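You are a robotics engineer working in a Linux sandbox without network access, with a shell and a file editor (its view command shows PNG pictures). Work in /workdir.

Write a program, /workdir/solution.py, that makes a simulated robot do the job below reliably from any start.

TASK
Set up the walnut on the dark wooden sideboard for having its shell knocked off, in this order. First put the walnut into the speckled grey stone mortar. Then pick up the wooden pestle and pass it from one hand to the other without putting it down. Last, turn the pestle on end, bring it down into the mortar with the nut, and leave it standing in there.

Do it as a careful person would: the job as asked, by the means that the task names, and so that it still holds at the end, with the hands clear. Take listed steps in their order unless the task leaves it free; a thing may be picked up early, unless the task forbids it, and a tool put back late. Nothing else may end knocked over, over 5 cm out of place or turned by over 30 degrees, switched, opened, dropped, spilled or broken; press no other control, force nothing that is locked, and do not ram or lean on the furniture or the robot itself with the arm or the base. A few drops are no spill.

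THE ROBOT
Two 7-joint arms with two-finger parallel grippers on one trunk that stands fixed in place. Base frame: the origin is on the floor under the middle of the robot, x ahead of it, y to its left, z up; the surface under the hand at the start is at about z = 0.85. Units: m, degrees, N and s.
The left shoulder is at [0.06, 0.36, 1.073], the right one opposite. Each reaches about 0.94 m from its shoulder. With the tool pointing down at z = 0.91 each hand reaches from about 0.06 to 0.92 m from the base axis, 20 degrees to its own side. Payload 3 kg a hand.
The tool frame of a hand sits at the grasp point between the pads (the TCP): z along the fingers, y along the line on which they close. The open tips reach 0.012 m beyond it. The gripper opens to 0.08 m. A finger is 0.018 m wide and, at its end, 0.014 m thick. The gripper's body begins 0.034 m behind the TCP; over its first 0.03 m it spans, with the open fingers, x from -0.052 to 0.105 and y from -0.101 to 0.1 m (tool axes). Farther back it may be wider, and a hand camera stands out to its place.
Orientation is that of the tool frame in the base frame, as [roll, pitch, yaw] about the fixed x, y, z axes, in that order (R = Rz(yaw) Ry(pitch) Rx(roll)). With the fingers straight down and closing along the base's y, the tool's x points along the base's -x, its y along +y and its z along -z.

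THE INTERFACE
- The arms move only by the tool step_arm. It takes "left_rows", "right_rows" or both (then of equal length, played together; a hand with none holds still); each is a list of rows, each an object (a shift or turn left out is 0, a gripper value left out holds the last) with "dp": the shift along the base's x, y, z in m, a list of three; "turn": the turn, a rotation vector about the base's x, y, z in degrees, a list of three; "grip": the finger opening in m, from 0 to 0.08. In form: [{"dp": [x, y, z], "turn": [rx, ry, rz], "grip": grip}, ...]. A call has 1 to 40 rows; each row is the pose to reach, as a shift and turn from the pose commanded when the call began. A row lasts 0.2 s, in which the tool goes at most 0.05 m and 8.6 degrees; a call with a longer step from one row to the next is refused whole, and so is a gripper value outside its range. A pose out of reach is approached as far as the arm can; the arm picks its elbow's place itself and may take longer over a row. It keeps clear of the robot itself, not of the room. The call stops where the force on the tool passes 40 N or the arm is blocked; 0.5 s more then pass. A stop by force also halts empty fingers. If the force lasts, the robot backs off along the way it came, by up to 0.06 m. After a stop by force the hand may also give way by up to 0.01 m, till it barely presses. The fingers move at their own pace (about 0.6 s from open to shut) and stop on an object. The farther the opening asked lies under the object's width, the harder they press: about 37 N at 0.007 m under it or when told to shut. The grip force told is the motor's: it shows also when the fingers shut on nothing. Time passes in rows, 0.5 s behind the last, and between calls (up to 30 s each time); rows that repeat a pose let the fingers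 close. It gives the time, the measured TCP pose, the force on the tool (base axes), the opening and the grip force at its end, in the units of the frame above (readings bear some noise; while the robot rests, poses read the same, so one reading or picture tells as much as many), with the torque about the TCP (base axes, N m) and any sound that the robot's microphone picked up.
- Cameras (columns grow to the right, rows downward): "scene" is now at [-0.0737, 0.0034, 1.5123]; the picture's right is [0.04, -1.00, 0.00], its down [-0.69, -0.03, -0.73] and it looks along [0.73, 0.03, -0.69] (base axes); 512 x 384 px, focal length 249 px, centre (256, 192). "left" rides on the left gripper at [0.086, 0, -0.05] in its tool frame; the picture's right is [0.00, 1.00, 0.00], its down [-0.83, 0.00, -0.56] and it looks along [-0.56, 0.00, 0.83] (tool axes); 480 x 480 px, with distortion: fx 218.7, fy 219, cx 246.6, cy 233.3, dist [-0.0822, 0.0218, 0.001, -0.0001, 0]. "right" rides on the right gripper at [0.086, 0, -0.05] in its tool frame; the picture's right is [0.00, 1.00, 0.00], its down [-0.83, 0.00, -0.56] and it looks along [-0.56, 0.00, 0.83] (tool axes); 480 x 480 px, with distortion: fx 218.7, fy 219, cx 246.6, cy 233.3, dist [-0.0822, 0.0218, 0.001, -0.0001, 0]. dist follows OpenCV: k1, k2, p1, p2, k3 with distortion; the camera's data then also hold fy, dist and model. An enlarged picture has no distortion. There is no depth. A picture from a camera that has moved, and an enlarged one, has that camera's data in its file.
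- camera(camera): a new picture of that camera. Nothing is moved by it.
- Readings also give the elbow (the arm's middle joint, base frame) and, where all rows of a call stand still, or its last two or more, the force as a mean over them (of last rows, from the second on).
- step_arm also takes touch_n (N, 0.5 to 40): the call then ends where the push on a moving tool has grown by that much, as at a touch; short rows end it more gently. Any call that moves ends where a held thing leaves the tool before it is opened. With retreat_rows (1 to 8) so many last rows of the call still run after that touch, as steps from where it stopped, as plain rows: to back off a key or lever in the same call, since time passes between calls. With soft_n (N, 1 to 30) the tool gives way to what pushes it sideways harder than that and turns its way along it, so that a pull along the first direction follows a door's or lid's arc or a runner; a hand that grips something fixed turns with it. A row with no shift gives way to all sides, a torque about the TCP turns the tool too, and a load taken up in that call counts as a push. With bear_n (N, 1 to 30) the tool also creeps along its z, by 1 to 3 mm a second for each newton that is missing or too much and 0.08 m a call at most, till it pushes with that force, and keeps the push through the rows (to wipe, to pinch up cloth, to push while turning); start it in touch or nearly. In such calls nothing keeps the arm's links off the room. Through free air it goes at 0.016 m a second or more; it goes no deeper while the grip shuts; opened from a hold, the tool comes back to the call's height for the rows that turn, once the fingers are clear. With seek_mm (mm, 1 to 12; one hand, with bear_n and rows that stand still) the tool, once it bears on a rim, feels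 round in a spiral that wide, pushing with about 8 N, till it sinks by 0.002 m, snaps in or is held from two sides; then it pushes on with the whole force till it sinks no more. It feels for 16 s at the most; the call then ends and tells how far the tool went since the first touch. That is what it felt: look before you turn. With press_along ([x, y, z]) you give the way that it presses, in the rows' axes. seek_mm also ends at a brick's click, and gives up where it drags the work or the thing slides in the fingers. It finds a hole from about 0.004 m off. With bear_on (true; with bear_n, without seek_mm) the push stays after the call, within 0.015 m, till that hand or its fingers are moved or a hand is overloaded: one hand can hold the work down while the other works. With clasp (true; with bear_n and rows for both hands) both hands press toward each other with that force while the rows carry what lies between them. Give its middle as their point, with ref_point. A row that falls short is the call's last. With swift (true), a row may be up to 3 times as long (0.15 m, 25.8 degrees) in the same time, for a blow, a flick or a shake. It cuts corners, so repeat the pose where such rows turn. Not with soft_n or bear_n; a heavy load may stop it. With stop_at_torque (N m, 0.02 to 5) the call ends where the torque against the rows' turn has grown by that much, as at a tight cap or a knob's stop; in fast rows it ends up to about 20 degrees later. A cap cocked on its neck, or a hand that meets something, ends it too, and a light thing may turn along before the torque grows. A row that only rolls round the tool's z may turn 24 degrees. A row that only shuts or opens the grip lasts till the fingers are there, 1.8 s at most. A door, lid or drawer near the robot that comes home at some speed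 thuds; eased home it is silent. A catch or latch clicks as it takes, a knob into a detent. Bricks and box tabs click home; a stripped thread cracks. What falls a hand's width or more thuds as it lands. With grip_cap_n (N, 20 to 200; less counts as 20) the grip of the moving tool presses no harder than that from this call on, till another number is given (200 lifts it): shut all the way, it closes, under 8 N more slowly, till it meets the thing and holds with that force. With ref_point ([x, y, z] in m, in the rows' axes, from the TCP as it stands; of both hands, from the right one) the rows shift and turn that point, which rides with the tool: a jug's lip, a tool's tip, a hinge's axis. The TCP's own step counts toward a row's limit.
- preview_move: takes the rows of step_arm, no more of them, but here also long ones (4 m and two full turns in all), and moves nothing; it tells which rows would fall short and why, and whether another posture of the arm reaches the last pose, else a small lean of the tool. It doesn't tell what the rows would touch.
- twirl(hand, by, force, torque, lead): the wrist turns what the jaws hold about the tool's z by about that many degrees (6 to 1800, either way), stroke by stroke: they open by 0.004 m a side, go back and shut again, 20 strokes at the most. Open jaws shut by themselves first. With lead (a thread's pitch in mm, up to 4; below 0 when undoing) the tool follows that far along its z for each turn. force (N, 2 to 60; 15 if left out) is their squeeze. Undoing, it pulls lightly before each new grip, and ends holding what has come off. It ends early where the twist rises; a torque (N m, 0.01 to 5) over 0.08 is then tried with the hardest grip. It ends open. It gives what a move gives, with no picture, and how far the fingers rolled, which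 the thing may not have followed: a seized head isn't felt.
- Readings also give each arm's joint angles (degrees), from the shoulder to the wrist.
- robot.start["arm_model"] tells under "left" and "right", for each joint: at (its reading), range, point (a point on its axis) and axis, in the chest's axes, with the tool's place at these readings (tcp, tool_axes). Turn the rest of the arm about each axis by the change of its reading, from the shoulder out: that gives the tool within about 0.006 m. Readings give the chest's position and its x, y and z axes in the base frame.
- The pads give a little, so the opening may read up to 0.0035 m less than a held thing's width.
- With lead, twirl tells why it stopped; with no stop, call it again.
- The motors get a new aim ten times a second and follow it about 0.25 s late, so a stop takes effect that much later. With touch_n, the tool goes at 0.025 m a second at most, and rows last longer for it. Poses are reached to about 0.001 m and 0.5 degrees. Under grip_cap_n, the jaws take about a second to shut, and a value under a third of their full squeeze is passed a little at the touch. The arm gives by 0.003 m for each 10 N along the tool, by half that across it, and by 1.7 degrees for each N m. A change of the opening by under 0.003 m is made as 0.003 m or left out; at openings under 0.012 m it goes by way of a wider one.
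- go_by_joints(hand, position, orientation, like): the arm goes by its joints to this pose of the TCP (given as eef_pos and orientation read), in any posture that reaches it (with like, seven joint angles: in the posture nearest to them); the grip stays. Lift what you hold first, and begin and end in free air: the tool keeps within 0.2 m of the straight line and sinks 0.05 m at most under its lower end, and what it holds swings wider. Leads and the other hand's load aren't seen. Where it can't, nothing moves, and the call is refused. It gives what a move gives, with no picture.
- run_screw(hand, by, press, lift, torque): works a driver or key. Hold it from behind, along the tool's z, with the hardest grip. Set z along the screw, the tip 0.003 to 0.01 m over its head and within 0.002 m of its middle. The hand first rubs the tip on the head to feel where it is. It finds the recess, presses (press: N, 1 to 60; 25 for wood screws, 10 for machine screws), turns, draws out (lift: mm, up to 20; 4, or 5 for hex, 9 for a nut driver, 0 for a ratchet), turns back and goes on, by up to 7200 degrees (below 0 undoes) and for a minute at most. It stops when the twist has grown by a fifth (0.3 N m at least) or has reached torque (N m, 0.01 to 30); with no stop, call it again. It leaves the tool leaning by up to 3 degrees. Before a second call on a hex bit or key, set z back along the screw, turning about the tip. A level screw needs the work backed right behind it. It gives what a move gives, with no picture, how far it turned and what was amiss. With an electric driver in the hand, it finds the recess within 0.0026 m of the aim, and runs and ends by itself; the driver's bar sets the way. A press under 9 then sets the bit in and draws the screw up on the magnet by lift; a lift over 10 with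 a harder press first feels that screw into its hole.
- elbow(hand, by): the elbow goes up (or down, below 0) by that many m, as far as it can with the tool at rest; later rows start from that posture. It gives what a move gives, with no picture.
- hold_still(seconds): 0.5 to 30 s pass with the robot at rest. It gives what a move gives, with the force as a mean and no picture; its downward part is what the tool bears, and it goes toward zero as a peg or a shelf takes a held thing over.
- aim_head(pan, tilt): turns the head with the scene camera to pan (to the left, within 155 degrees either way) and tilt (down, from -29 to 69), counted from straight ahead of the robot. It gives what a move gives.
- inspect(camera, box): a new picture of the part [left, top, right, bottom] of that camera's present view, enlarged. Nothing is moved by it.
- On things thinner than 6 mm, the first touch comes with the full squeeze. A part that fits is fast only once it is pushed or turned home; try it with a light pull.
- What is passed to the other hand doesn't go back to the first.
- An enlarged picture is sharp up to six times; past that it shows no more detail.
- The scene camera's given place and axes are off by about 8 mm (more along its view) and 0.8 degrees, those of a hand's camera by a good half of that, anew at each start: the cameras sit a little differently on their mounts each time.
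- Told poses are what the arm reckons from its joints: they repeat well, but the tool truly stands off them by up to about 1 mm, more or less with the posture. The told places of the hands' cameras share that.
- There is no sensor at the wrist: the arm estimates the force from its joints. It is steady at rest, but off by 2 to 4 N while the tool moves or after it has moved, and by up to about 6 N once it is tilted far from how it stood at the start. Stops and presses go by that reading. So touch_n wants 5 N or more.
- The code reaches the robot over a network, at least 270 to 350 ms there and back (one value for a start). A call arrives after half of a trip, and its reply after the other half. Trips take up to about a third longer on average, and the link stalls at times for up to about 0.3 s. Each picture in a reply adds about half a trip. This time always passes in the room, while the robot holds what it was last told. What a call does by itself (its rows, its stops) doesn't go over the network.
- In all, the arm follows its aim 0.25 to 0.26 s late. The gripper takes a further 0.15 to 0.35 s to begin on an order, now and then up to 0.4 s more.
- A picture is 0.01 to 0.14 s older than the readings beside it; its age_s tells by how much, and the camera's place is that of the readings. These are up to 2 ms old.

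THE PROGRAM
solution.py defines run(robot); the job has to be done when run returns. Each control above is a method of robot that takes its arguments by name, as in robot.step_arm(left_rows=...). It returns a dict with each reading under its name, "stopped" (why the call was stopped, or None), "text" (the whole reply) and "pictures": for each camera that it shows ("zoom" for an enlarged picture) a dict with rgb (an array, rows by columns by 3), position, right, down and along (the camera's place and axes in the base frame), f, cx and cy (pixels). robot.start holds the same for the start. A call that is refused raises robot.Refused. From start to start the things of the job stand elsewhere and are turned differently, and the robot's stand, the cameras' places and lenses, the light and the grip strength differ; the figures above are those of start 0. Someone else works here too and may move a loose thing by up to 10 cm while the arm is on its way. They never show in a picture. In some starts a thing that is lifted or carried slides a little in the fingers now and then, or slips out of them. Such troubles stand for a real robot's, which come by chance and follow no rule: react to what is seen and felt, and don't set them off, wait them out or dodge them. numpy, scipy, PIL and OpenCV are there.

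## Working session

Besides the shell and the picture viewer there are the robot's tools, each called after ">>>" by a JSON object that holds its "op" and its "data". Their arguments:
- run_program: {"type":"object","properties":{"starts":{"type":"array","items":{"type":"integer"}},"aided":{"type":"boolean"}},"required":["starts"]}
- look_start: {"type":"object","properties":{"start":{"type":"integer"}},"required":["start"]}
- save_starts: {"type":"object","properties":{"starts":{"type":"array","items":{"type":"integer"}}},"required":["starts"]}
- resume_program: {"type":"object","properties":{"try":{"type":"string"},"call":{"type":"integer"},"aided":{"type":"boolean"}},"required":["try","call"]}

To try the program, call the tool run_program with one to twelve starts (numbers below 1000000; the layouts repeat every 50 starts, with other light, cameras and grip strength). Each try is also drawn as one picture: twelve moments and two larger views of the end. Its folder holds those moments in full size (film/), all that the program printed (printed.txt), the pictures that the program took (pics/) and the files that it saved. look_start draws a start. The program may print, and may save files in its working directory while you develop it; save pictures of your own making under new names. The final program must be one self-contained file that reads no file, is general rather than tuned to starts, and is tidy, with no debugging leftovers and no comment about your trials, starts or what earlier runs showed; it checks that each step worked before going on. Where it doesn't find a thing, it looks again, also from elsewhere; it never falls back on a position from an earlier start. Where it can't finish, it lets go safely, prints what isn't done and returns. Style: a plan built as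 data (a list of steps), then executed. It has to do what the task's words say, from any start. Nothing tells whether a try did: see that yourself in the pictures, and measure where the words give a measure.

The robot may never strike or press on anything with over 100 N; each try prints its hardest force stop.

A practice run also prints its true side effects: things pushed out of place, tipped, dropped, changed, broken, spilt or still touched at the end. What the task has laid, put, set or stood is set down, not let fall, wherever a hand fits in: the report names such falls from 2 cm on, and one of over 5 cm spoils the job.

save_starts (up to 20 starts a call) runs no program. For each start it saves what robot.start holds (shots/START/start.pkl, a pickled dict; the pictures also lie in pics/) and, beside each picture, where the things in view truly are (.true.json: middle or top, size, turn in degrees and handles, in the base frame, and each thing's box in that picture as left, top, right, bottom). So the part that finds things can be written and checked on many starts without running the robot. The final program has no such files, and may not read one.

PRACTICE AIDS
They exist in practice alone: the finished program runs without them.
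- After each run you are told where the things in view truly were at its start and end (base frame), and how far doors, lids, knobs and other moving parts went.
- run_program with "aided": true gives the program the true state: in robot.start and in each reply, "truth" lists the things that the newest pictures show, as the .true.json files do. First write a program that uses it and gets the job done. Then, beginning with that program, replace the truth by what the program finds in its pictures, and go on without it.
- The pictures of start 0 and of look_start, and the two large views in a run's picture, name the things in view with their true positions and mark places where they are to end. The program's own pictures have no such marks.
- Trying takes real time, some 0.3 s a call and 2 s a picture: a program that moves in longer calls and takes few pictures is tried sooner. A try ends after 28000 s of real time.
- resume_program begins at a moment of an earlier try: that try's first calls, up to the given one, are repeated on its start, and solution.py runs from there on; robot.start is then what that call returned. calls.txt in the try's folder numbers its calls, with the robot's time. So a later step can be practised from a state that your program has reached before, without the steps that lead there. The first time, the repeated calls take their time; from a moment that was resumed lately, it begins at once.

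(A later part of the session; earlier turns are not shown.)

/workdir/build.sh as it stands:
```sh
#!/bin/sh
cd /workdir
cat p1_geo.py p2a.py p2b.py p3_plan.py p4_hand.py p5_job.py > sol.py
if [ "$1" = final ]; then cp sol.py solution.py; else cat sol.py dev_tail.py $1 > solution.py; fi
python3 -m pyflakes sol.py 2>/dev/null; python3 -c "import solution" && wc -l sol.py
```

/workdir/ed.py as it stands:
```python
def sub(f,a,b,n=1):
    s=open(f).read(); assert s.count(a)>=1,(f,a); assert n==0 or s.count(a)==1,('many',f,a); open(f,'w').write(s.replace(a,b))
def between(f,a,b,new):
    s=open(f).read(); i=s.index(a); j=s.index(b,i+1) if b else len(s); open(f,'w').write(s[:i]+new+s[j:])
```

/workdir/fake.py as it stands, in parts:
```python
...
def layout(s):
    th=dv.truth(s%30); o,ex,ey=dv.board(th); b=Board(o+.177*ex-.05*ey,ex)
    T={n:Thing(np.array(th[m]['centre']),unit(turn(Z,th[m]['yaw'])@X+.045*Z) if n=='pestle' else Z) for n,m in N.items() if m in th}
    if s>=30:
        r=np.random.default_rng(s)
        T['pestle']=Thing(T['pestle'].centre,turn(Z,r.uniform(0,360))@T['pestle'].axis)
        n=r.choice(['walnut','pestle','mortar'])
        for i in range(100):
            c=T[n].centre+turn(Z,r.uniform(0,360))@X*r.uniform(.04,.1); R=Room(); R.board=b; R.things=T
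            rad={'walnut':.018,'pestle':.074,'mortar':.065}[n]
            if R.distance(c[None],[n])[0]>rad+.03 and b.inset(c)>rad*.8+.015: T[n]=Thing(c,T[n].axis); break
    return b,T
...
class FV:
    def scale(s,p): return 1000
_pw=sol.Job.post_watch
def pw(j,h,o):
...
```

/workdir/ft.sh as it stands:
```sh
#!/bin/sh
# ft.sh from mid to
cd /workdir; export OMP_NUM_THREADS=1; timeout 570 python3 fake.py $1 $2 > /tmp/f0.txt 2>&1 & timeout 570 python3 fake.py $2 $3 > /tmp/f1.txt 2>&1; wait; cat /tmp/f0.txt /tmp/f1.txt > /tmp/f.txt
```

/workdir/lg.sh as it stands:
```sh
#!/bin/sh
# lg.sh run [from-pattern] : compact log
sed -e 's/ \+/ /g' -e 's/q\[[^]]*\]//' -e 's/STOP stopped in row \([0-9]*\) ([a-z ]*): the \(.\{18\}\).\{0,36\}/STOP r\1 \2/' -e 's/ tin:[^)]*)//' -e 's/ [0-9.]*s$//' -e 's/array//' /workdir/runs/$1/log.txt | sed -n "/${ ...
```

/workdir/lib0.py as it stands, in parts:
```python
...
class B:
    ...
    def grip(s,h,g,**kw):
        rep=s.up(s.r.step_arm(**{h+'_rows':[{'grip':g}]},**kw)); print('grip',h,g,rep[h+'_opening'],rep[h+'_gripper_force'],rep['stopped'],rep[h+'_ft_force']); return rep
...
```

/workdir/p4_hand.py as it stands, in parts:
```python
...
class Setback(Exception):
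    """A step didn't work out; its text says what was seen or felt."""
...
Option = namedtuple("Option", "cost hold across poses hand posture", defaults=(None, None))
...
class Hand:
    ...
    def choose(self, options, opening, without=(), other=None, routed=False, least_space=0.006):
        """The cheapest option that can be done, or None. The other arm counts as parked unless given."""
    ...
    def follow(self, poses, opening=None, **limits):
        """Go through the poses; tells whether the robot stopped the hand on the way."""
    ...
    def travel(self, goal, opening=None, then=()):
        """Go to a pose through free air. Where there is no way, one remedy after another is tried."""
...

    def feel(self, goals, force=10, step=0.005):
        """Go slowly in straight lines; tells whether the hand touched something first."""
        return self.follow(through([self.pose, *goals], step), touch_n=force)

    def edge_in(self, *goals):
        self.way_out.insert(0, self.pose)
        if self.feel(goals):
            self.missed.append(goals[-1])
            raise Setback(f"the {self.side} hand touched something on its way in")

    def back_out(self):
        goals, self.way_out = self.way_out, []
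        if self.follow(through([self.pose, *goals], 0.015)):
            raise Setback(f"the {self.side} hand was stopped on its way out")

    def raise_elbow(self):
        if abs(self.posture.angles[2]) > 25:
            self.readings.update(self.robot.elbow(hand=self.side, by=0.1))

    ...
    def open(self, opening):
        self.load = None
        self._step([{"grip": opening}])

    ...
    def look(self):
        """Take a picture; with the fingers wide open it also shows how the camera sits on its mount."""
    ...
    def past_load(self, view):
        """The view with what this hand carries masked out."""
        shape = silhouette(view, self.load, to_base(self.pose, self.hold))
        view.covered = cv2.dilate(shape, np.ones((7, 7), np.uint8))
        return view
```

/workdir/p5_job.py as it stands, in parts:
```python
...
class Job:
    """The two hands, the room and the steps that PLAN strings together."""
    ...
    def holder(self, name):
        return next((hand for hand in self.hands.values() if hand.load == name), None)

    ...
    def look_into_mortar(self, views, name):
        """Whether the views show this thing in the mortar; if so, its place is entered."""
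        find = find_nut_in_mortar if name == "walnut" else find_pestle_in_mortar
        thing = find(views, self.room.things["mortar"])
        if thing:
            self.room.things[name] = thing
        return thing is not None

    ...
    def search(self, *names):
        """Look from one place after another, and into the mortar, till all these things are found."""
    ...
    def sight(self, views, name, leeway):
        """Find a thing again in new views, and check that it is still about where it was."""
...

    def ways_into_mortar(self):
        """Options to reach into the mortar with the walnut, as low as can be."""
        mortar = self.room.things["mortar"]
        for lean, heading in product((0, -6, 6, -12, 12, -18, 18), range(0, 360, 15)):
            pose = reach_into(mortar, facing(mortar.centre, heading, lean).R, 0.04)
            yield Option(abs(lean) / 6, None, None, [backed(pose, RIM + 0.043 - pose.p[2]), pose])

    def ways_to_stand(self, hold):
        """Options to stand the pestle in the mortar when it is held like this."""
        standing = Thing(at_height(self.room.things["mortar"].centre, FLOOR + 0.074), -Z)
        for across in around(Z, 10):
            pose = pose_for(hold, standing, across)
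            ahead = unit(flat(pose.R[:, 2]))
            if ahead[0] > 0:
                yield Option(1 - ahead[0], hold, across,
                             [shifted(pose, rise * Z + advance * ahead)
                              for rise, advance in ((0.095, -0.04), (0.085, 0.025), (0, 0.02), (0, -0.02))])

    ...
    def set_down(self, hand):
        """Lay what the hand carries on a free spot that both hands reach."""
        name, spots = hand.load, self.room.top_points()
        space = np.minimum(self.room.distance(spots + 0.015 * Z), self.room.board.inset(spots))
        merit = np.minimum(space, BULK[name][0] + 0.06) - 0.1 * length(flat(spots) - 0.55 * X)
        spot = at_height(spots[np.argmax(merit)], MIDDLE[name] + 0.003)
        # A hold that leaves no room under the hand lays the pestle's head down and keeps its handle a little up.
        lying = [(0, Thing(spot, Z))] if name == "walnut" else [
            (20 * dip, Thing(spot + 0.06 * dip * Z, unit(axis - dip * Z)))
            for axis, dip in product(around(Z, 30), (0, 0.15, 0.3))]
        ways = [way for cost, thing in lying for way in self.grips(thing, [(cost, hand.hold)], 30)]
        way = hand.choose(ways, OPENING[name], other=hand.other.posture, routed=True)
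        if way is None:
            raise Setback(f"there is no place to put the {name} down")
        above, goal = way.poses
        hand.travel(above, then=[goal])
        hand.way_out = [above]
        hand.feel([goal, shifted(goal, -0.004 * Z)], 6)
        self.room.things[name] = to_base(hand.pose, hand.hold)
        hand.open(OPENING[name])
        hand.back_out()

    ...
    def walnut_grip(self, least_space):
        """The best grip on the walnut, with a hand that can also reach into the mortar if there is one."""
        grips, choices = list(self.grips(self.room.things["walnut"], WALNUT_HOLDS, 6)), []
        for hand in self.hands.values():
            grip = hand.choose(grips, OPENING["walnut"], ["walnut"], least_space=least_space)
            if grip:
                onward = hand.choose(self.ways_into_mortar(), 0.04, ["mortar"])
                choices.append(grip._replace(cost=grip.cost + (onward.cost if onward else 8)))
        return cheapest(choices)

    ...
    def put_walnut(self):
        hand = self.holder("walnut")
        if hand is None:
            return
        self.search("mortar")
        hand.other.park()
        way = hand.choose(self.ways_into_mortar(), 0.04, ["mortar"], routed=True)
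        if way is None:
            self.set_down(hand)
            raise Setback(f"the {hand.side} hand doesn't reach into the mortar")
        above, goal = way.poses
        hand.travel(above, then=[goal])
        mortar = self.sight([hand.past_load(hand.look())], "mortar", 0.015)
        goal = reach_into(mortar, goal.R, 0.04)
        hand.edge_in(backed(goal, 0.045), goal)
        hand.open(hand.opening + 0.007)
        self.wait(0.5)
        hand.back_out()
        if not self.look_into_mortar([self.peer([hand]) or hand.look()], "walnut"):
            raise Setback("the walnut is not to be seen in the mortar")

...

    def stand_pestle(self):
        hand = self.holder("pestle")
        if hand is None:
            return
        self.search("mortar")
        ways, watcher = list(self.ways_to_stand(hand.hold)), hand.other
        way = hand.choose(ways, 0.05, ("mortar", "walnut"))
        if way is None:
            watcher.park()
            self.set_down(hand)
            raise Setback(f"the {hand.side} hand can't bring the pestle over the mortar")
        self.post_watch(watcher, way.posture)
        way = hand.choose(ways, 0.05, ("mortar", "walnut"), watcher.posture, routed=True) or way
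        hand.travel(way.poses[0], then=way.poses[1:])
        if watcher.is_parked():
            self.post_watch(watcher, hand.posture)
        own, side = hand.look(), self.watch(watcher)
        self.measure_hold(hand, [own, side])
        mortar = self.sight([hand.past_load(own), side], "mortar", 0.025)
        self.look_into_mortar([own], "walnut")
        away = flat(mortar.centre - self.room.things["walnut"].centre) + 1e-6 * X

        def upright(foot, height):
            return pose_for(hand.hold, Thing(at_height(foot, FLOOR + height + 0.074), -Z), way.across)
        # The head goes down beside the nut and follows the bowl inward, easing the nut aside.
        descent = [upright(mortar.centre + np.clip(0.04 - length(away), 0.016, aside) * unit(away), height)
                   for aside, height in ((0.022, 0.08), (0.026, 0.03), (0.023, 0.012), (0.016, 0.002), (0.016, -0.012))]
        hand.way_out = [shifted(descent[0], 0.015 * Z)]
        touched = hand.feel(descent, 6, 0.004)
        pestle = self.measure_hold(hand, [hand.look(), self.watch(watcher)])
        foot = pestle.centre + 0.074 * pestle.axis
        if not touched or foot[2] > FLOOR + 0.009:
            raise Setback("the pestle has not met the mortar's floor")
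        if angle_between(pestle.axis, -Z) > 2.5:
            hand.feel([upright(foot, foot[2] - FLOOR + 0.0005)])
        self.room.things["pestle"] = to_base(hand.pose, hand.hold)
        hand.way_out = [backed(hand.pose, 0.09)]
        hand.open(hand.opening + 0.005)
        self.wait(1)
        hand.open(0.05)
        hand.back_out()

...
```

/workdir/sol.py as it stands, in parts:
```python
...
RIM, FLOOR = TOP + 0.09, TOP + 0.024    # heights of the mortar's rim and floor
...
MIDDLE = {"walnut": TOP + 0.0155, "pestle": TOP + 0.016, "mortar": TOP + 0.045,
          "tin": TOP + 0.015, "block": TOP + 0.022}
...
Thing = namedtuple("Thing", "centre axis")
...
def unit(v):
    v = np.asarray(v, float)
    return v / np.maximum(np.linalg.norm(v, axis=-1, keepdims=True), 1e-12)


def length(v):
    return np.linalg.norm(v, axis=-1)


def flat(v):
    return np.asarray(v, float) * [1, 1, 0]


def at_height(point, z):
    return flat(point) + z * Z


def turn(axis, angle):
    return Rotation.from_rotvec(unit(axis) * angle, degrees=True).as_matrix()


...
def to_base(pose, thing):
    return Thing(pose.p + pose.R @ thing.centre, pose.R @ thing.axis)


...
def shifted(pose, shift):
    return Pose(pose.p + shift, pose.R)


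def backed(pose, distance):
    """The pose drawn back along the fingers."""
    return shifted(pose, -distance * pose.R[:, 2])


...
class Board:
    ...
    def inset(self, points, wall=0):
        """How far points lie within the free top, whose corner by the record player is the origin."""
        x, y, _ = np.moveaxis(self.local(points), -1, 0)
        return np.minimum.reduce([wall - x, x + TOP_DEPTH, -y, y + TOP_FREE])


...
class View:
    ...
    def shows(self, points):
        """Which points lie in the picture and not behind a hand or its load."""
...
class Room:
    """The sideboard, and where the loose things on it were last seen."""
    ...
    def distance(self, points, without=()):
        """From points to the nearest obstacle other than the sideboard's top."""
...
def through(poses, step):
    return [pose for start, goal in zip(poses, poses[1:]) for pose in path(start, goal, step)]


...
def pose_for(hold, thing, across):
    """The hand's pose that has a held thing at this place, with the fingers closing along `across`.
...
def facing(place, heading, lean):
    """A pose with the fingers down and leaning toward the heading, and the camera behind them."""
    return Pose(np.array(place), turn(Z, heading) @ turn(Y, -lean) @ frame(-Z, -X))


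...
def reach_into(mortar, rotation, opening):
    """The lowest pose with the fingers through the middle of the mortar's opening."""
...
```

```bash
cd /workdir && for d in runs/01[0-6]*; do f=$d/log.txt; [ -f $f ] || f=$d/printed.txt; n=$(grep -c 'has left\|slipped' $f); [ $n -gt 0 ] && { echo "$d"; grep -v 'found\|look\|==\|camera\|held p' $f | grep -B2 'has left\|slipped' | sed -e 's/ \+/ /g' -e 's/q\[[^]]*\]//' -e 's/F\[[^]]*\]//' -e 's/STOP stopped in row \([0-9]*\) ([a-z ]*): the \(.\{10\}\).*/STOP r\1 \2/' | grep -v '^Setback\|^--' | cut -c1-62 | paste - - ; }; done
```

```text
runs/010_start4
 83 t246 L n34 [ 526 257 1120] o0.0   STOP r24 held thing	 84 hold_still pestle@[0.463, 0.132, 0.866]/55/90
runs/010_start6
 27 t62 R n1 [583 218 869] o36.5   	 28 t64 R n9 [581 221 950] o0.0   STOP r7 held thing
runs/010_start9
 19 t52 L n35 [ 682 -160 1030] o0.0   STOP r10 held thing	 20 hold_still walnut@[-0.328, -1.044, 0.021]/-88/92
```

```bash
cd /workdir && python3 - <<'E'
from ed import *
between('p4_hand.py','    def back_out(','    def raise_elbow','''    def glide(self, *goals):
        """Go in straight lines through space that is known to be free."""
        if self.follow(through([self.pose, *goals], 0.018)):
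            raise Setback(f"the {self.side} hand was stopped on its way")

    def back_out(self):
        goals, self.way_out = self.way_out, []
        self.glide(*goals)

''')
between('p5_job.py','    def ways_into_mortar(','    def ways_to_stand','''    def ways_into_mortar(self, start):
        """Options to bring the walnut from this place to beside the mortar, over it and as low into it as can be."""
        mortar = self.room.things["mortar"]
        for lean, heading in product((0, -6, 6, -12, 12, -18, 18), range(0, 360, 15)):
            pose = reach_into(mortar, facing(mortar.centre, heading, lean).R, 0.04)
            above = backed(pose, RIM + 0.036 - pose.p[2])
            for cost, side in ((0, unit(flat(start - mortar.centre))), (0.3, -X)):
                yield Option(cost + abs(lean) / 6, None, None, [shifted(above, 0.075 * side), above, pose])

''')
sub('p5_job.py','hand.choose(self.ways_into_mortar(), 0.04, ["mortar"])','hand.choose(self.ways_into_mortar(grip.poses[0].p), 0.04, ["mortar"])')
sub('p5_job.py','hand.choose(self.ways_into_mortar(), 0.04, ["mortar"], routed=True)','hand.choose(self.ways_into_mortar(hand.pose.p), 0.04, ["mortar"], routed=True)')
between('p5_job.py','''        above, goal = way.poses
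        hand.travel(above, then=[goal])
        mortar = self.sight''','''        hand.open(hand.opening + 0.007)''','''        hand.travel(way.poses[0], then=way.poses[1:])
        before = self.room.things["mortar"]
        mortar = self.sight([hand.past_load(hand.look())], "mortar", 0.015)
        above, goal = (shifted(pose, mortar.centre - before.centre) for pose in way.poses[1:])
        hand.glide(above)
        hand.way_out = [above]
        hand.glide(backed(goal, 0.022))
        hand.edge_in(goal)
''')
sub('p5_job.py','''        hand.glide(above)
        hand.way_out = [above]
        hand.glide(backed(goal, 0.022))
''','''        hand.way_out = [above]
        hand.glide(above, backed(goal, 0.022))
''')
sub('p5_job.py','((0.095, -0.04), (0.085, 0.025), (0, 0.02), (0, -0.02))','((0.085, -0.08), (0.08, 0.012), (0, 0.02), (0, -0.02))')
between('p5_job.py','''        def upright(foot, height):''','''        self.room.things["pestle"] = to_base(hand.pose, hand.hold)
        hand.way_out = [backed''','''        def upright(aside, height):
            foot = mortar.centre + min(aside, max(0.04 - length(away), 0.016)) * unit(away)
            return pose_for(hand.hold, Thing(at_height(foot, FLOOR + height + 0.074), -Z), way.across)
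        hand.way_out = [upright(0.01, 0.085)]
        hand.glide(upright(0.01, 0.08), upright(0.016, 0.043))
        # The head goes down beside the nut and follows the bowl inward, easing the nut aside.
        descent = [(0.026, 0.031), (0.023, 0.012), (0.016, 0.002), (0.016, -0.012)]
        touched = hand.feel([upright(*place) for place in descent], 6, 0.004)
        if not touched or hand.pose.p[2] > upright(0, 0.008).p[2]:
            raise Setback("the pestle has not met the mortar's floor")
''')
E
./build.sh && ./ft.sh 0 15 30; cut -c1-200 /tmp/f.txt | sed -e 's/ lee[2-9][0-9]//g' -e 's/ |//g' | grep -B1 '!!\|NOW\|sl-62\|sl-74\|lee[0-9] \|Error'
```

```text
1548 sol.py
    ^^^^^^^^^^
AttributeError: 'FV' object has no attribute 'hands'
--
    ^^^^^^^^^^
AttributeError: 'FV' object has no attribute 'hands'
```

>>> {"op": "run_program", "data": {"starts": [7,14,17,19,20,22], "aided": true}}

```text
start 7: the program ran to its end; ended at 168 s after 75 calls; force stops 0; side effects: none; picture: runs/019_start7/film.png
truly, at the start (base frame, m): walnut middle [0.615, -0.091, 0.865], turned 156.0 degrees; mortar middle [0.738, 0.11, 0.895], turned 114.0 degrees; boxwood pestle middle [0.591, 0.095, 0.866], turned -108.0 degrees; tone arm middle [0.53, 0.409, 0.969], turned to 0.0 degrees (shut 0.0, open 48.0); felt polishing block middle [0.417, -0.218, 0.872], turned -93.0 degrees; coffee bowl middle [0.687, -0.181, 1.585], turned -93.0 degrees; beeswax tin middle [0.433, -0.099, 0.865], turned -93.0 degrees; record player knob middle [0.346, 0.426, 0.896], turned to 0.0 degrees (shut 0.0, open 90.0); coffee bowl middle [0.694, -0.011, 1.585], turned -93.0 degrees; coffee bowl middle [0.702, 0.159, 1.585], turned -93.0 degrees; coffee bowl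 middle [0.71, 0.329, 1.585], turned -93.0 degrees
truly, at the end (base frame, m): walnut middle [0.754, 0.103, 0.889], turned -136.0 degrees; mortar middle [0.738, 0.11, 0.895], turned 114.0 degrees; boxwood pestle middle [0.719, 0.115, 0.948], turned -79.0 degrees; tone arm middle [0.53, 0.409, 0.969], turned to 0.0 degrees (shut 0.0, open 48.0); record platter middle [0.534, 0.612, 0.945], turned to -0.0 degrees (shut 0.0, open 360.0); record player middle [0.532, 0.567, 0.904], turned -93.0 degrees; record player knob middle [0.346, 0.426, 0.896], turned to 0.0 degrees (shut 0.0, open 90.0); felt polishing block middle [0.417, -0.218, 0.872], turned -93.0 degrees
truly, parts that move: tone arm turns from 0 (shut) to 48 (open) degrees: 0 at the start, 0 to 0 on the way, 0 at the end; record player knob turns from 0 (shut) to 90 (open) degrees: 0 at the start, 0 to 0 on the way, 0 at the end; right sideboard drawer slides from 0 (shut) to 316 (open) mm: 0 at the start, 0 to 0 on the way, 0 at the end; middle sideboard drawer slides from 0 (shut) to 316 (open) mm: 0 at the start, 0 to 0 on the way, 0 at the end; record platter turns from 0 (shut) to 360 (open) degrees: -0 at the start, -0 to -0 on the way, -0 at the end; left sideboard drawer slides from 0 (shut) to 316 (open) mm: -0 at the start, -0 to -0 on the way, -0 at the end
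Setback at 'grip the walnut': the walnut is no longer where it was.
Setback at 'stand the pestle in the mortar': the pestle has not met the mortar's floor.
Setback at 'stand the pestle in the mortar': the pestle has not met the mortar's floor.
Done: the walnut is in the mortar, and the pestle has changed hands and stands in it.

start 14: the program ran to its end; ended at 131 s after 51 calls; force stops 0; side effects: none; picture: runs/019_start14/film.png
truly, at the start (base frame, m): walnut middle [0.758, -0.236, 0.865], turned -44.0 degrees; mortar middle [0.655, 0.197, 0.895], turned 79.0 degrees; boxwood pestle middle [0.487, 0.229, 0.866], turned -36.0 degrees; mortar top [0.655, 0.197, 0.874], turned 79.0 degrees; beeswax tin middle [0.419, -0.107, 0.865], turned -93.0 degrees; tone arm middle [0.571, 0.434, 0.969], turned to 0.0 degrees (shut 0.0, open 48.0); felt polishing block middle [0.403, -0.227, 0.872], turned -93.0 degrees; record player knob middle [0.387, 0.451, 0.896], turned to 0.0 degrees (shut 0.0, open 90.0)
truly, at the end (base frame, m): walnut middle [0.645, 0.178, 0.89], turned -46.0 degrees; mortar middle [0.655, 0.197, 0.895], turned 79.0 degrees; boxwood pestle middle [0.66, 0.212, 0.948], turned -107.0 degrees; tone arm middle [0.571, 0.434, 0.969], turned to 0.0 degrees (shut 0.0, open 48.0); record player knob middle [0.387, 0.451, 0.896], turned to 0.0 degrees (shut 0.0, open 90.0); record platter middle [0.576, 0.637, 0.945], turned to -0.0 degrees (shut 0.0, open 360.0); record player middle [0.574, 0.592, 0.904], turned -93.0 degrees; felt polishing block middle [0.403, -0.227, 0.872], turned -93.0 degrees
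truly, parts that move: tone arm turns from 0 (shut) to 48 (open) degrees: 0 at the start, 0 to 0 on the way, 0 at the end; record player knob turns from 0 (shut) to 90 (open) degrees: 0 at the start, 0 to 0 on the way, 0 at the end; record platter turns from 0 (shut) to 360 (open) degrees: -0 at the start, -0 to -0 on the way, -0 at the end; right sideboard drawer slides from 0 (shut) to 316 (open) mm: 0 at the start, 0 to 0 on the way, 0 at the end; middle sideboard drawer slides from 0 (shut) to 316 (open) mm: 0 at the start, 0 to 0 on the way, 0 at the end
Done: the walnut is in the mortar, and the pestle has changed hands and stands in it.

start 17: the program ran to its end; ended at 258 s after 93 calls; force stops 0; side effects: none; picture: runs/019_start17/film.png
truly, at the start (base frame, m): walnut middle [0.737, -0.215, 0.865], turned -130.0 degrees; mortar middle [0.774, 0.007, 0.895], turned -34.0 degrees; boxwood pestle middle [0.589, -0.02, 0.866], turned 9.0 degrees; mortar top [0.774, 0.007, 0.874], turned -34.0 degrees; felt polishing block middle [0.536, -0.264, 0.872], turned -96.0 degrees; tone arm middle [0.59, 0.366, 0.969], turned to 0.0 degrees (shut 0.0, open 48.0); coffee bowl middle [0.749, 0.107, 1.585], turned -96.0 degrees; beeswax tin middle [0.558, -0.145, 0.865], turned -96.0 degrees; record player plug middle [0.865, 0.236, 0.97], turned -96.0 degrees; coffee bowl middle [0.766, 0.276, 1.585], turned -96.0 degrees; coffee bowl middle [0.715, -0.231, 1.585], turned -96.0 degrees; coffee bowl middle [0.732, -0.062, 1.585], turned -96.0 degrees
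truly, at the end (base frame, m): walnut middle [0.76, 0.0, 0.889], turned -123.0 degrees; mortar middle [0.774, 0.007, 0.895], turned -34.0 degrees; boxwood pestle middle [0.789, 0.019, 0.948], turned 177.0 degrees; mortar top [0.774, 0.007, 0.874], turned -34.0 degrees; record platter middle [0.605, 0.569, 0.945], turned to -0.0 degrees (shut 0.0, open 360.0); record player knob middle [0.407, 0.393, 0.896], turned to 0.0 degrees (shut 0.0, open 90.0); tone arm middle [0.59, 0.366, 0.969], turned to 0.0 degrees (shut 0.0, open 48.0); record player middle [0.601, 0.524, 0.904], turned -96.0 degrees; felt polishing block middle [0.536, -0.264, 0.872], turned -96.0 degrees
truly, parts that move: tone arm turns from 0 (shut) to 48 (open) degrees: 0 at the start, 0 to 0 on the way, 0 at the end; record player knob turns from 0 (shut) to 90 (open) degrees: 0 at the start, 0 to 0 on the way, 0 at the end; record platter turns from 0 (shut) to 360 (open) degrees: -0 at the start, -0 to -0 on the way, -0 at the end; right sideboard drawer slides from 0 (shut) to 316 (open) mm: 0 at the start, 0 to 0 on the way, 0 at the end; middle sideboard drawer slides from 0 (shut) to 316 (open) mm: 0 at the start, 0 to 0 on the way, 0 at the end
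Setback at 'grip the walnut': the walnut is 5 cm from where it was.
Setback at 'lift the pestle and pass it to the other hand': the pestle has left the left hand.
Setback at 'lift the pestle and pass it to the other hand': the pestle has left the left hand.
Setback at 'lift the pestle and pass it to the other hand': the pestle has left the left hand.
Done: the walnut is in the mortar, and the pestle has changed hands and stands in it.

start 19: the program ran to its end; ended at 129 s after 52 calls; force stops 0; side effects: none; picture: runs/019_start19/film.png
truly, at the start (base frame, m): walnut middle [0.727, -0.037, 0.865], turned -5.0 degrees; mortar middle [0.811, 0.13, 0.895], turned -145.0 degrees; boxwood pestle middle [0.488, 0.198, 0.866], turned -178.0 degrees; tone arm middle [0.609, 0.366, 0.969], turned to 0.0 degrees (shut 0.0, open 48.0); record player knob middle [0.425, 0.39, 0.896], turned to 0.0 degrees (shut 0.0, open 90.0); beeswax tin middle [0.494, -0.138, 0.865], turned -95.0 degrees; felt polishing block middle [0.473, -0.257, 0.872], turned -95.0 degrees; record platter middle [0.622, 0.568, 0.945], turned to -0.0 degrees (shut 0.0, open 360.0); record player middle [0.618, 0.523, 0.904], turned -95.0 degrees; coffee bowl middle [0.74, -0.231, 1.585], turned -95.0 degrees; coffee bowl middle [0.755, -0.061, 1.585], turned -95.0 degrees
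truly, at the end (base frame, m): walnut middle [0.831, 0.133, 0.89], turned -37.0 degrees; mortar middle [0.811, 0.13, 0.895], turned -145.0 degrees; boxwood pestle middle [0.796, 0.13, 0.948], turned 9.0 degrees; record player knob middle [0.425, 0.39, 0.896], turned to 0.0 degrees (shut 0.0, open 90.0); record platter middle [0.622, 0.568, 0.945], turned to -0.0 degrees (shut 0.0, open 360.0); tone arm middle [0.609, 0.366, 0.969], turned to 0.0 degrees (shut 0.0, open 48.0); record player middle [0.618, 0.523, 0.904], turned -95.0 degrees; felt polishing block middle [0.473, -0.257, 0.872], turned -95.0 degrees
truly, parts that move: tone arm turns from 0 (shut) to 48 (open) degrees: 0 at the start, 0 to 0 on the way, 0 at the end; record player knob turns from 0 (shut) to 90 (open) degrees: 0 at the start, 0 to 0 on the way, 0 at the end; record platter turns from 0 (shut) to 360 (open) degrees: -0 at the start, -0 to -0 on the way, -0 at the end; right sideboard drawer slides from 0 (shut) to 316 (open) mm: 0 at the start, 0 to 0 on the way, 0 at the end; middle sideboard drawer slides from 0 (shut) to 316 (open) mm: 0 at the start, 0 to 0 on the way, 0 at the end; left sideboard drawer slides from 0 (shut) to 316 (open) mm: -0 at the start, -0 to -0 on the way, -0 at the end
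Done: the walnut is in the mortar, and the pestle has changed hands and stands in it.

start 20: the program ran to its end; ended at 168 s after 69 calls; force stops 0; side effects: none; picture: runs/019_start20/film.png
truly, at the start (base frame, m): walnut middle [0.644, 0.078, 0.865], turned -124.0 degrees; mortar middle [0.619, 0.209, 0.895], turned -160.0 degrees; boxwood pestle middle [0.469, 0.241, 0.866], turned -95.0 degrees; mortar top [0.619, 0.209, 0.874], turned -160.0 degrees; tone arm middle [0.581, 0.443, 0.969], turned to 0.0 degrees (shut 0.0, open 48.0); record player knob middle [0.397, 0.458, 0.896], turned to 0.0 degrees (shut 0.0, open 90.0); felt polishing block middle [0.424, -0.088, 0.872], turned -92.0 degrees; beeswax tin middle [0.439, 0.031, 0.865], turned -92.0 degrees; record player middle [0.582, 0.601, 0.904], turned -92.0 degrees; record platter middle [0.584, 0.646, 0.945], turned to -0.0 degrees (shut 0.0, open 360.0); record player plug middle [0.862, 0.329, 0.97], turned -92.0 degrees
truly, at the end (base frame, m): mortar middle [0.619, 0.209, 0.895], turned -160.0 degrees; boxwood pestle middle [0.612, 0.194, 0.948], turned 44.0 degrees; tone arm middle [0.581, 0.443, 0.969], turned to 0.0 degrees (shut 0.0, open 48.0); record player knob middle [0.397, 0.458, 0.896], turned to 0.0 degrees (shut 0.0, open 90.0); record platter middle [0.584, 0.646, 0.945], turned to -0.0 degrees (shut 0.0, open 360.0); record player middle [0.582, 0.601, 0.904], turned -92.0 degrees
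truly, parts that move: tone arm turns from 0 (shut) to 48 (open) degrees: 0 at the start, 0 to 0 on the way, 0 at the end; record player knob turns from 0 (shut) to 90 (open) degrees: 0 at the start, 0 to 0 on the way, 0 at the end; record platter turns from 0 (shut) to 360 (open) degrees: -0 at the start, -0 to -0 on the way, -0 at the end; right sideboard drawer slides from 0 (shut) to 316 (open) mm: 0 at the start, 0 to 0 on the way, 0 at the end; middle sideboard drawer slides from 0 (shut) to 316 (open) mm: 0 at the start, 0 to 0 on the way, 0 at the end; left sideboard drawer slides from 0 (shut) to 316 (open) mm: -0 at the start, -0 to -0 on the way, -0 at the end
Setback at 'grip the walnut': the walnut is 8 cm from where it was.
Done: the walnut is in the mortar, and the pestle has changed hands and stands in it.

start 22: the program ran to its end; ended at 157 s after 68 calls; force stops 0; side effects: none; picture: runs/019_start22/film.png
truly, at the start (base frame, m): walnut middle [0.639, -0.108, 0.865], turned -97.0 degrees; mortar middle [0.545, 0.07, 0.895], turned -150.0 degrees; boxwood pestle middle [0.755, -0.008, 0.866], turned -95.0 degrees; mortar top [0.545, 0.07, 0.874], turned -150.0 degrees; tone arm middle [0.535, 0.404, 0.969], turned to 0.0 degrees (shut 0.0, open 48.0); felt polishing block middle [0.528, -0.228, 0.872], turned -92.0 degrees; record player plug middle [0.817, 0.291, 0.97], turned -92.0 degrees; beeswax tin middle [0.543, -0.109, 0.865], turned -92.0 degrees; record player knob middle [0.351, 0.419, 0.896], turned to 0.0 degrees (shut 0.0, open 90.0)
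truly, at the end (base frame, m): walnut middle [0.54, 0.089, 0.889], turned -98.0 degrees; mortar middle [0.545, 0.07, 0.895], turned -150.0 degrees; boxwood pestle middle [0.55, 0.055, 0.948], turned 65.0 degrees; tone arm middle [0.535, 0.404, 0.969], turned to 0.0 degrees (shut 0.0, open 48.0); record platter middle [0.538, 0.607, 0.945], turned to -0.0 degrees (shut 0.0, open 360.0); record player knob middle [0.351, 0.419, 0.896], turned to 0.0 degrees (shut 0.0, open 90.0); record player middle [0.536, 0.562, 0.904], turned -92.0 degrees; felt polishing block middle [0.528, -0.228, 0.872], turned -92.0 degrees
truly, parts that move: tone arm turns from 0 (shut) to 48 (open) degrees: 0 at the start, 0 to 0 on the way, 0 at the end; record player knob turns from 0 (shut) to 90 (open) degrees: 0 at the start, 0 to 0 on the way, 0 at the end; record platter turns from 0 (shut) to 360 (open) degrees: -0 at the start, -0 to -0 on the way, -0 at the end; right sideboard drawer slides from 0 (shut) to 316 (open) mm: 0 at the start, 0 to 0 on the way, 0 at the end; middle sideboard drawer slides from 0 (shut) to 316 (open) mm: 0 at the start, 0 to 0 on the way, 0 at the end
Done: the walnut is in the mortar, and the pestle has changed hands and stands in it.
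```

```bash
cd /workdir; cp sol.py sol_019.py; ./lg.sh 019_start7 'stand the' | grep -v 'look\|found' | head -34;  ./lg.sh 019_start17 'grip the pestle' | grep -v 'look\|found' | grep -B3 'has left' | grep -v '^==\|^--'; grep -h 'held\|in mortar' runs/019_start{14,17,19,20,22}/log.txt | sed -e 's/ \+/ /g' -e 's/yaw [^ ]*//' -e 's/(array.*//' | grep -v STOP | paste - - - - -
```

```text
== stand the pestle in the mortar (cpu 17s)
 44 t107 R n8 [ 532 -94 1213] o80.0/0 F[-0.2 -0.2 2.2]  
 45 t112 L n22 [ 657 112 1078] o20.7/44 F[-0.1 -2. -0.3]  pestle@[0.66, 0.112, 1.035]/23/91 
 held pestle:[2. 2.4 1.4] yaw 32.2/19.0 tilt 86.2/91 (([-34.7, -2.6, 24.2]), -58.9, -2.0)
 in mortar walnut:[ 0.1 -1.9 0.5]
 48 t117 L n8 [ 735 125 1034] o20.7/44 F[-1.1 -0.7 -1.9]  pestle@[0.736, 0.123, 0.991]/-145/87 
 49 t119 L n18 [ 735 135 1022] o20.7/44 F[-0.3 -1. 2. ]  STOP r7 force on the tool  c pestle@[0.736, 0.134, 0.979]/-152/87 
Setback at 'stand the pestle in the mortar': the pestle has not met the mortar's floor.
 51 t122 L n4 [ 735 119 1075] o20.7/44 F[-0.1 -0.9 -0.2]  pestle@[0.736, 0.118, 1.031]/-138/88 
== lift the pestle and pass it to the other hand (cpu 18s)
== stand the pestle in the mortar (cpu 18s)
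 52 t123 R n1 [ 532 -96 1214] o80.0/0 F[0.7 2.8 1.2]  pestle@[0.736, 0.117, 1.032]/-139/88 
 53 t125 L n3 [ 654 111 1074] o20.7/44 F[-1. 0.4 -0.7]  pestle@[0.655, 0.11, 1.031]/-149/87 
 held pestle:[ 2.6 1.9 -1.3] yaw 97.2/-149.0 tilt 89.7/87 (([-35.6, -1.8, 25.3]), -58.9, -2.0)
 in mortar walnut:[-1.1 -3. 0.5]
 56 t129 L n8 [ 733 124 1035] o20.7/44 F[ 0.8 -2.1 -0.2]  pestle@[0.733, 0.123, 0.992]/-144/87 
 57 t132 L n18 [ 729 134 1022] o20.7/44 F[1.5 0.2 0.7]  STOP r8 force on the tool  c pestle@[0.729, 0.133, 0.979]/-145/87 
Setback at 'stand the pestle in the mortar': the pestle has not met the mortar's floor.
 59 t134 L n4 [ 732 119 1076] o20.7/44 F[-0.4 -1.7 -1.2]  pestle@[0.733, 0.118, 1.033]/-141/88 
== lift the pestle and pass it to the other hand (cpu 20s)
== stand the pestle in the mortar (cpu 20s)
 60 t136 R n1 [ 531 -97 1214] o80.0/0 F[-0.4 1.5 0.2]  
 61 t137 L n3 [ 654 110 1076] o20.7/44 F[ 0.2 -1.7 -0.9]  pestle@[0.654, 0.109, 1.033]/-148/88 
 held pestle:[ 3.1 2.1 -0.8] yaw 64.2/-147.0 tilt 89.6/88 (([-36.2, -2.4, 25.2]), -58.9, -2.0)
 in mortar walnut:[-1.3 -3.3 0.5]
 64 t142 L n8 [ 722 120 1035] o20.7/44 F[-1.2 -0.9 -1.1]  pestle@[0.723, 0.119, 0.992]/-146/87 
 65 t146 L n17 [721 119 992] o20.7/44 F[-1.4 -0.3 -0.3]  STOP r17 force on the tool  walnut@[0.754, 0.103, 0.889]/-136/0 pestle@[0.722, 0.118, 0.949]/-136/88 
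 66 t147 L n1 [721 119 992] o25.6/0 F[-1.3 -0.4 0. ]  pestle@[0.719, 0.116, 0.948]/-66/91 
 68 t150 L n1 [721 119 992] o49.6/0 F[-1.3 -0.5 0. ]  pestle@[0.719, 0.115, 0.948]/-79/90 
 69 t152 L n5 [ 644 121 1037] o49.6/0 F[ 0.7 -1.7 0. ]  
== see that the pestle stays standing (cpu 21s)
 in mortar pestle:[ 8.7 -2. 1. ] yaw -9.7/-79.0 tilt 80.8/90 9.2
== take the hands clear (cpu 21s)
 73 t162 L n25 [ 474 423 1123] o49.6/0 F[-0.7 -0.1 -0.7]  
 35 t92 L n1 [639 -12 867] o36.5/33 F[-1.2 1.3 2.6]  
 36 t105 L n18 [529 74 989] o29.0/0 F[ 3. -0.2 1.9]  STOP r13 held thing left the pestle@[0.546, -0.04, 0.866]/30/177 
Setback at 'lift the pestle and pass it to the other hand': the pestle has left the left hand.
 46 t130 L n1 [589 -15 867] o36.5/33 F[1.3 1. 1.6]  
 47 t136 L n14 [569 8 925] o27.5/0 F[ 1.9 -1.2 0.1]  STOP r4 held thing left the 
Setback at 'lift the pestle and pass it to the other hand': the pestle has left the left hand.
 57 t162 L n1 [589 -13 867] o36.5/33 F[2. 0.2 0.8]  
 58 t168 L n14 [499 87 950] o27.5/0 F[ 2.5 -1.9 0.3]  STOP r11 held thing left the pestle@[0.542, -0.026, 0.866]/44/45 
Setback at 'lift the pestle and pass it to the other hand': the pestle has left the left hand.
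 in mortar walnut:[ 3.3 1.7 -0.5]	 held pestle:[ 1. -1.8 0.6]  tilt 0.0/0 	 held pestle:[ 0.3 -0.3 -1.1]  tilt 89.1/90 	 in mortar walnut:[ 3.3 0.1 -0.5]	 in mortar pestle:[1.1 1.4 1. ]  tilt 87.5/90 2.5
 in mortar walnut:[1.3 0.4 0.5]	 held pestle:[-0.3 -3.1 -1.8]  tilt 1.6/45 	 held pestle:[-1.6 -0.4 -1.9]  tilt 86.8/88 	 in mortar walnut:[ 2.2 -2.4 0.5]	 in mortar pestle:[ 0.7 -0.9 1. ]  tilt 88.6/90 1.4
 in mortar walnut:[ 2.3 -1.8 -0.5]	 held pestle:[-0.2 -1.3 -0.4]  tilt 0.4/0 	 held pestle:[-0.9 -1.1 0.7]  tilt 89.7/90 	 in mortar walnut:[-1.6 -2.3 -0.5]	 in mortar pestle:[8.8 2.2 1. ]  tilt 80.2/90 9.8
 in mortar walnut:[1.1 1.2 0.5]	 held pestle:[0.1 4. 1.4]  tilt 1.4/0 	 held pestle:[0.7 0.3 1.6]  tilt 88.9/91 	 in mortar walnut:[2.4 0.8 0.5]	 in mortar pestle:[ 6.5 -12.3 1. ]  tilt 77.3/90 12.7
 in mortar walnut:[ 3.7 -2.7 0.5]	 held pestle:[ 0.3 -4.6 1.1]  tilt 0.2/0 	 held pestle:[ 1. -0.2 -0. ]  tilt 89.6/90 	 in mortar walnut:[-0.1 2.3 0.5]	 in mortar pestle:[0.5 1.6 1. ]  tilt 88.1/90 1.9
```

```bash
cd /workdir && python3 - <<'E'
from ed import *
between('p5_job.py','''    def stand_pestle(self):''','''        self.search("mortar")
        ways, watcher''','''    def lower_pestle(self, hand, across):
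        """The head goes down beside the nut and follows the bowl inward, easing the nut aside."""
        middle = self.room.things["mortar"].centre
        away = flat(middle - self.room.things["walnut"].centre) + 1e-6 * X

        def upright(aside, height):
            foot = middle + min(aside, max(0.04 - length(away), 0.016)) * unit(away)
            return pose_for(hand.hold, Thing(at_height(foot, FLOOR + height + 0.074), -Z), across)
        hand.way_out = [upright(0.01, 0.085)]
        hand.glide(upright(0.01, 0.08), upright(0.018, 0.043))
        heights, asides, height = (-0.012, 0.002, 0.012, 0.031), (0.016, 0.016, 0.022, 0.025), 0.035
        for inward in (0, 0.003, 0.006):        # after a touch above the floor, it keeps farther from the wall
            levels = [height] + [level for level in heights[::-1] if level < height]
            touched = hand.feel([upright(np.interp(level, heights, asides) - inward, level) for level in levels], 6)
            height = hand.pose.p[2] - upright(0, 0).p[2]
            if touched and height < 0.006 + inward / 2:
                return
        raise Setback("the pestle has not met the mortar's floor")

    def stand_pestle(self):
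        hand = self.holder("pestle")
        if hand is None:
            return
''')
between('p5_job.py','''        mortar = self.sight([hand.past_load(own), side]''','''        self.room.things["pestle"] = to_base(hand.pose, hand.hold)
        hand.way_out = [backed''','''        self.sight([hand.past_load(own), side], "mortar", 0.025)
        self.look_into_mortar([own], "walnut")
        self.lower_pestle(hand, way.across)
''')
sub('p4_hand.py','def feel(self, goals, force=10, step=0.005):','def feel(self, goals, force=10):')
sub('p4_hand.py','through([self.pose, *goals], step), touch_n','through([self.pose, *goals], 0.005), touch_n')
sub('fake.py','    def scale(s,p): return 1000\n','    hands=[]\n    def scale(s,p): return 1000\n    def shows(s,p): return np.ones(1,bool)\nsol.register=lambda v,*a:v\n')
sub('fake.py',"""    if s>=30:
""","""    if s>=1000:
        r=np.random.default_rng(s); R=Room(); R.board=b; R.things=T
        while 1:
            c=at_height(T['mortar'].centre+turn(Z,r.uniform(-80,80))@X*r.uniform(.083,.12),MIDDLE['walnut'])
            if R.distance(c[None],['walnut','mortar'])[0]>.03 and b.inset(c)>.03: T['walnut']=Thing(c,Z); break
    elif s>=30:
""")
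E
cat > x_room.py <<'E'

_wg = Job.walnut_grip
def _wg2(job, least):
    import sys
    if not job.made_room and sys._getframe(1).f_code.co_name == 'grip_walnut': return None
    return _wg(job, least)
Job.walnut_grip = _wg2
E
./build.sh x_room.py && ./ft.sh 1020 1032 1044; cut -c1-200 /tmp/f.txt | sed -e 's/ lee[2-9][0-9]//g' -e 's/ |//g'
```

```text
1556 sol.py
1020 44s cpu344  
    !! 22 Setback at 'grip the walnut': neither hand can get at the walnut. ... Not done: grip the walnut; put
1021 117s cpu27 Rm sl180 rel0 Rw sl-170 rel0 Rp sl90 Lp sl-35 W0.30/0.1 rel35 elb 
1022 109s cpu5 Lw sl138 rel0 Lp sl90 Rp sl-48 W0.36/0.3 rel48 elb 
1032 124s cpu17 Rm sl180 rel0 Lw sl180 rel0 Lp sl90 Rp sl-35 W0.36/0.4 rel35 elb 
1033 45s cpu345  
    !! 22 Setback at 'grip the walnut': neither hand can get at the walnut. ... Not done: grip the walnut; put
1034 147s cpu16 Lm sl180 rel0 Lw sl170 lee12 rel0 Rp sl90 Rp sl90 Lp sl-35 W0.30/0.1 rel35 
1035 118s cpu19 Rm sl180 rel0 Rw sl-170 rel0 Lp sl90 Rp sl-35 W0.30/0.1 rel35 lee18 elb 
1036 108s cpu18 Rm sl180 rel0 Rw sl180 rel0 Rp sl102 Lp sl-35 W0.30/0.1 rel35 
```

>>> {"op": "run_program", "data": {"starts": [1,8], "aided": true}}

```text
start 1: the program ran to its end; ended at 192 s after 86 calls; force stops 0; side effects: none; picture: runs/020_start1/film.png
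truly, at the start (base frame, m): walnut middle [0.763, -0.094, 0.865], turned -23.0 degrees; mortar middle [0.626, -0.128, 0.895], turned -90.0 degrees; boxwood pestle middle [0.402, 0.175, 0.866], turned -126.0 degrees; mortar top [0.626, -0.128, 0.874], turned -90.0 degrees; record player plug middle [0.823, 0.336, 0.97], turned -88.0 degrees; tone arm middle [0.533, 0.426, 0.969], turned to 0.0 degrees (shut 0.0, open 48.0); record player cord middle [0.781, 0.402, 0.87]; felt polishing block middle [0.376, -0.213, 0.872], turned -88.0 degrees
truly, at the end (base frame, m): walnut middle [0.621, -0.151, 0.889], turned -14.0 degrees; mortar middle [0.601, -0.15, 0.895], turned -95.0 degrees; boxwood pestle middle [0.586, -0.146, 0.948], turned 97.0 degrees; tone arm middle [0.533, 0.426, 0.969], turned to 0.0 degrees (shut 0.0, open 48.0); record platter middle [0.519, 0.629, 0.945], turned to -0.0 degrees (shut 0.0, open 360.0); record player knob middle [0.348, 0.426, 0.896], turned to 0.0 degrees (shut 0.0, open 90.0); record player middle [0.521, 0.584, 0.904], turned -88.0 degrees; felt polishing block middle [0.376, -0.213, 0.872], turned -88.0 degrees
truly, parts that move: tone arm turns from 0 (shut) to 48 (open) degrees: 0 at the start, 0 to 0 on the way, 0 at the end; record player knob turns from 0 (shut) to 90 (open) degrees: 0 at the start, 0 to 0 on the way, 0 at the end; record platter turns from 0 (shut) to 360 (open) degrees: -0 at the start, -0 to -0 on the way, -0 at the end; right sideboard drawer slides from 0 (shut) to 316 (open) mm: 0 at the start, 0 to 0 on the way, 0 at the end; middle sideboard drawer slides from 0 (shut) to 316 (open) mm: 0 at the start, 0 to 0 on the way, 0 at the end
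Setback at 'grip the walnut': the walnut is no longer where it was.
Setback at 'stand the pestle in the mortar': the pestle has not met the mortar's floor.
Setback at 'stand the pestle in the mortar': the pestle has not met the mortar's floor.
Done: the walnut is in the mortar, and the pestle has changed hands and stands in it.

start 8: the program ran to its end; ended at 151 s after 62 calls; force stops 0; side effects: none; picture: runs/020_start8/film.png
truly, at the start (base frame, m): walnut middle [0.741, -0.139, 0.865], turned -117.0 degrees; mortar middle [0.717, 0.021, 0.895], turned -44.0 degrees; boxwood pestle middle [0.389, 0.234, 0.866], turned -123.0 degrees; tone arm middle [0.534, 0.45, 0.969], turned to 0.0 degrees (shut 0.0, open 48.0); beeswax tin middle [0.397, -0.104, 0.865], turned -91.0 degrees; felt polishing block middle [0.384, -0.224, 0.872], turned -91.0 degrees; record player plug middle [0.818, 0.342, 0.97], turned -91.0 degrees; record player knob middle [0.35, 0.462, 0.896], turned to 0.0 degrees (shut 0.0, open 90.0); record player cord middle [0.78, 0.41, 0.87]; record platter middle [0.533, 0.653, 0.945], turned to -0.0 degrees (shut 0.0, open 360.0); record player middle [0.532, 0.608, 0.904], turned -91.0 degrees; right sideboard drawer middle [0.508, -0.062, 0.722], slid to 0.0 (shut 0.0, open 0.316)
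truly, at the end (base frame, m): walnut middle [0.674, 0.035, 0.889], turned -113.0 degrees; mortar middle [0.694, 0.034, 0.895], turned -53.0 degrees; boxwood pestle middle [0.709, 0.034, 0.948], turned 156.0 degrees; mortar top [0.694, 0.034, 0.874], turned -53.0 degrees; tone arm middle [0.534, 0.45, 0.969], turned to 0.0 degrees (shut 0.0, open 48.0); record player knob middle [0.35, 0.462, 0.896], turned to 0.0 degrees (shut 0.0, open 90.0); record platter middle [0.533, 0.653, 0.945], turned to -0.0 degrees (shut 0.0, open 360.0); record player middle [0.532, 0.608, 0.904], turned -91.0 degrees; felt polishing block middle [0.384, -0.224, 0.872], turned -91.0 degrees
truly, parts that move: tone arm turns from 0 (shut) to 48 (open) degrees: 0 at the start, 0 to 0 on the way, 0 at the end; record player knob turns from 0 (shut) to 90 (open) degrees: 0 at the start, 0 to 0 on the way, 0 at the end; record platter turns from 0 (shut) to 360 (open) degrees: -0 at the start, -0 to -0 on the way, -0 at the end; right sideboard drawer slides from 0 (shut) to 316 (open) mm: 0 at the start, 0 to 0 on the way, 0 at the end; middle sideboard drawer slides from 0 (shut) to 316 (open) mm: 0 at the start, 0 to 0 on the way, 0 at the end
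Done: the walnut is in the mortar, and the pestle has changed hands and stands in it.
```

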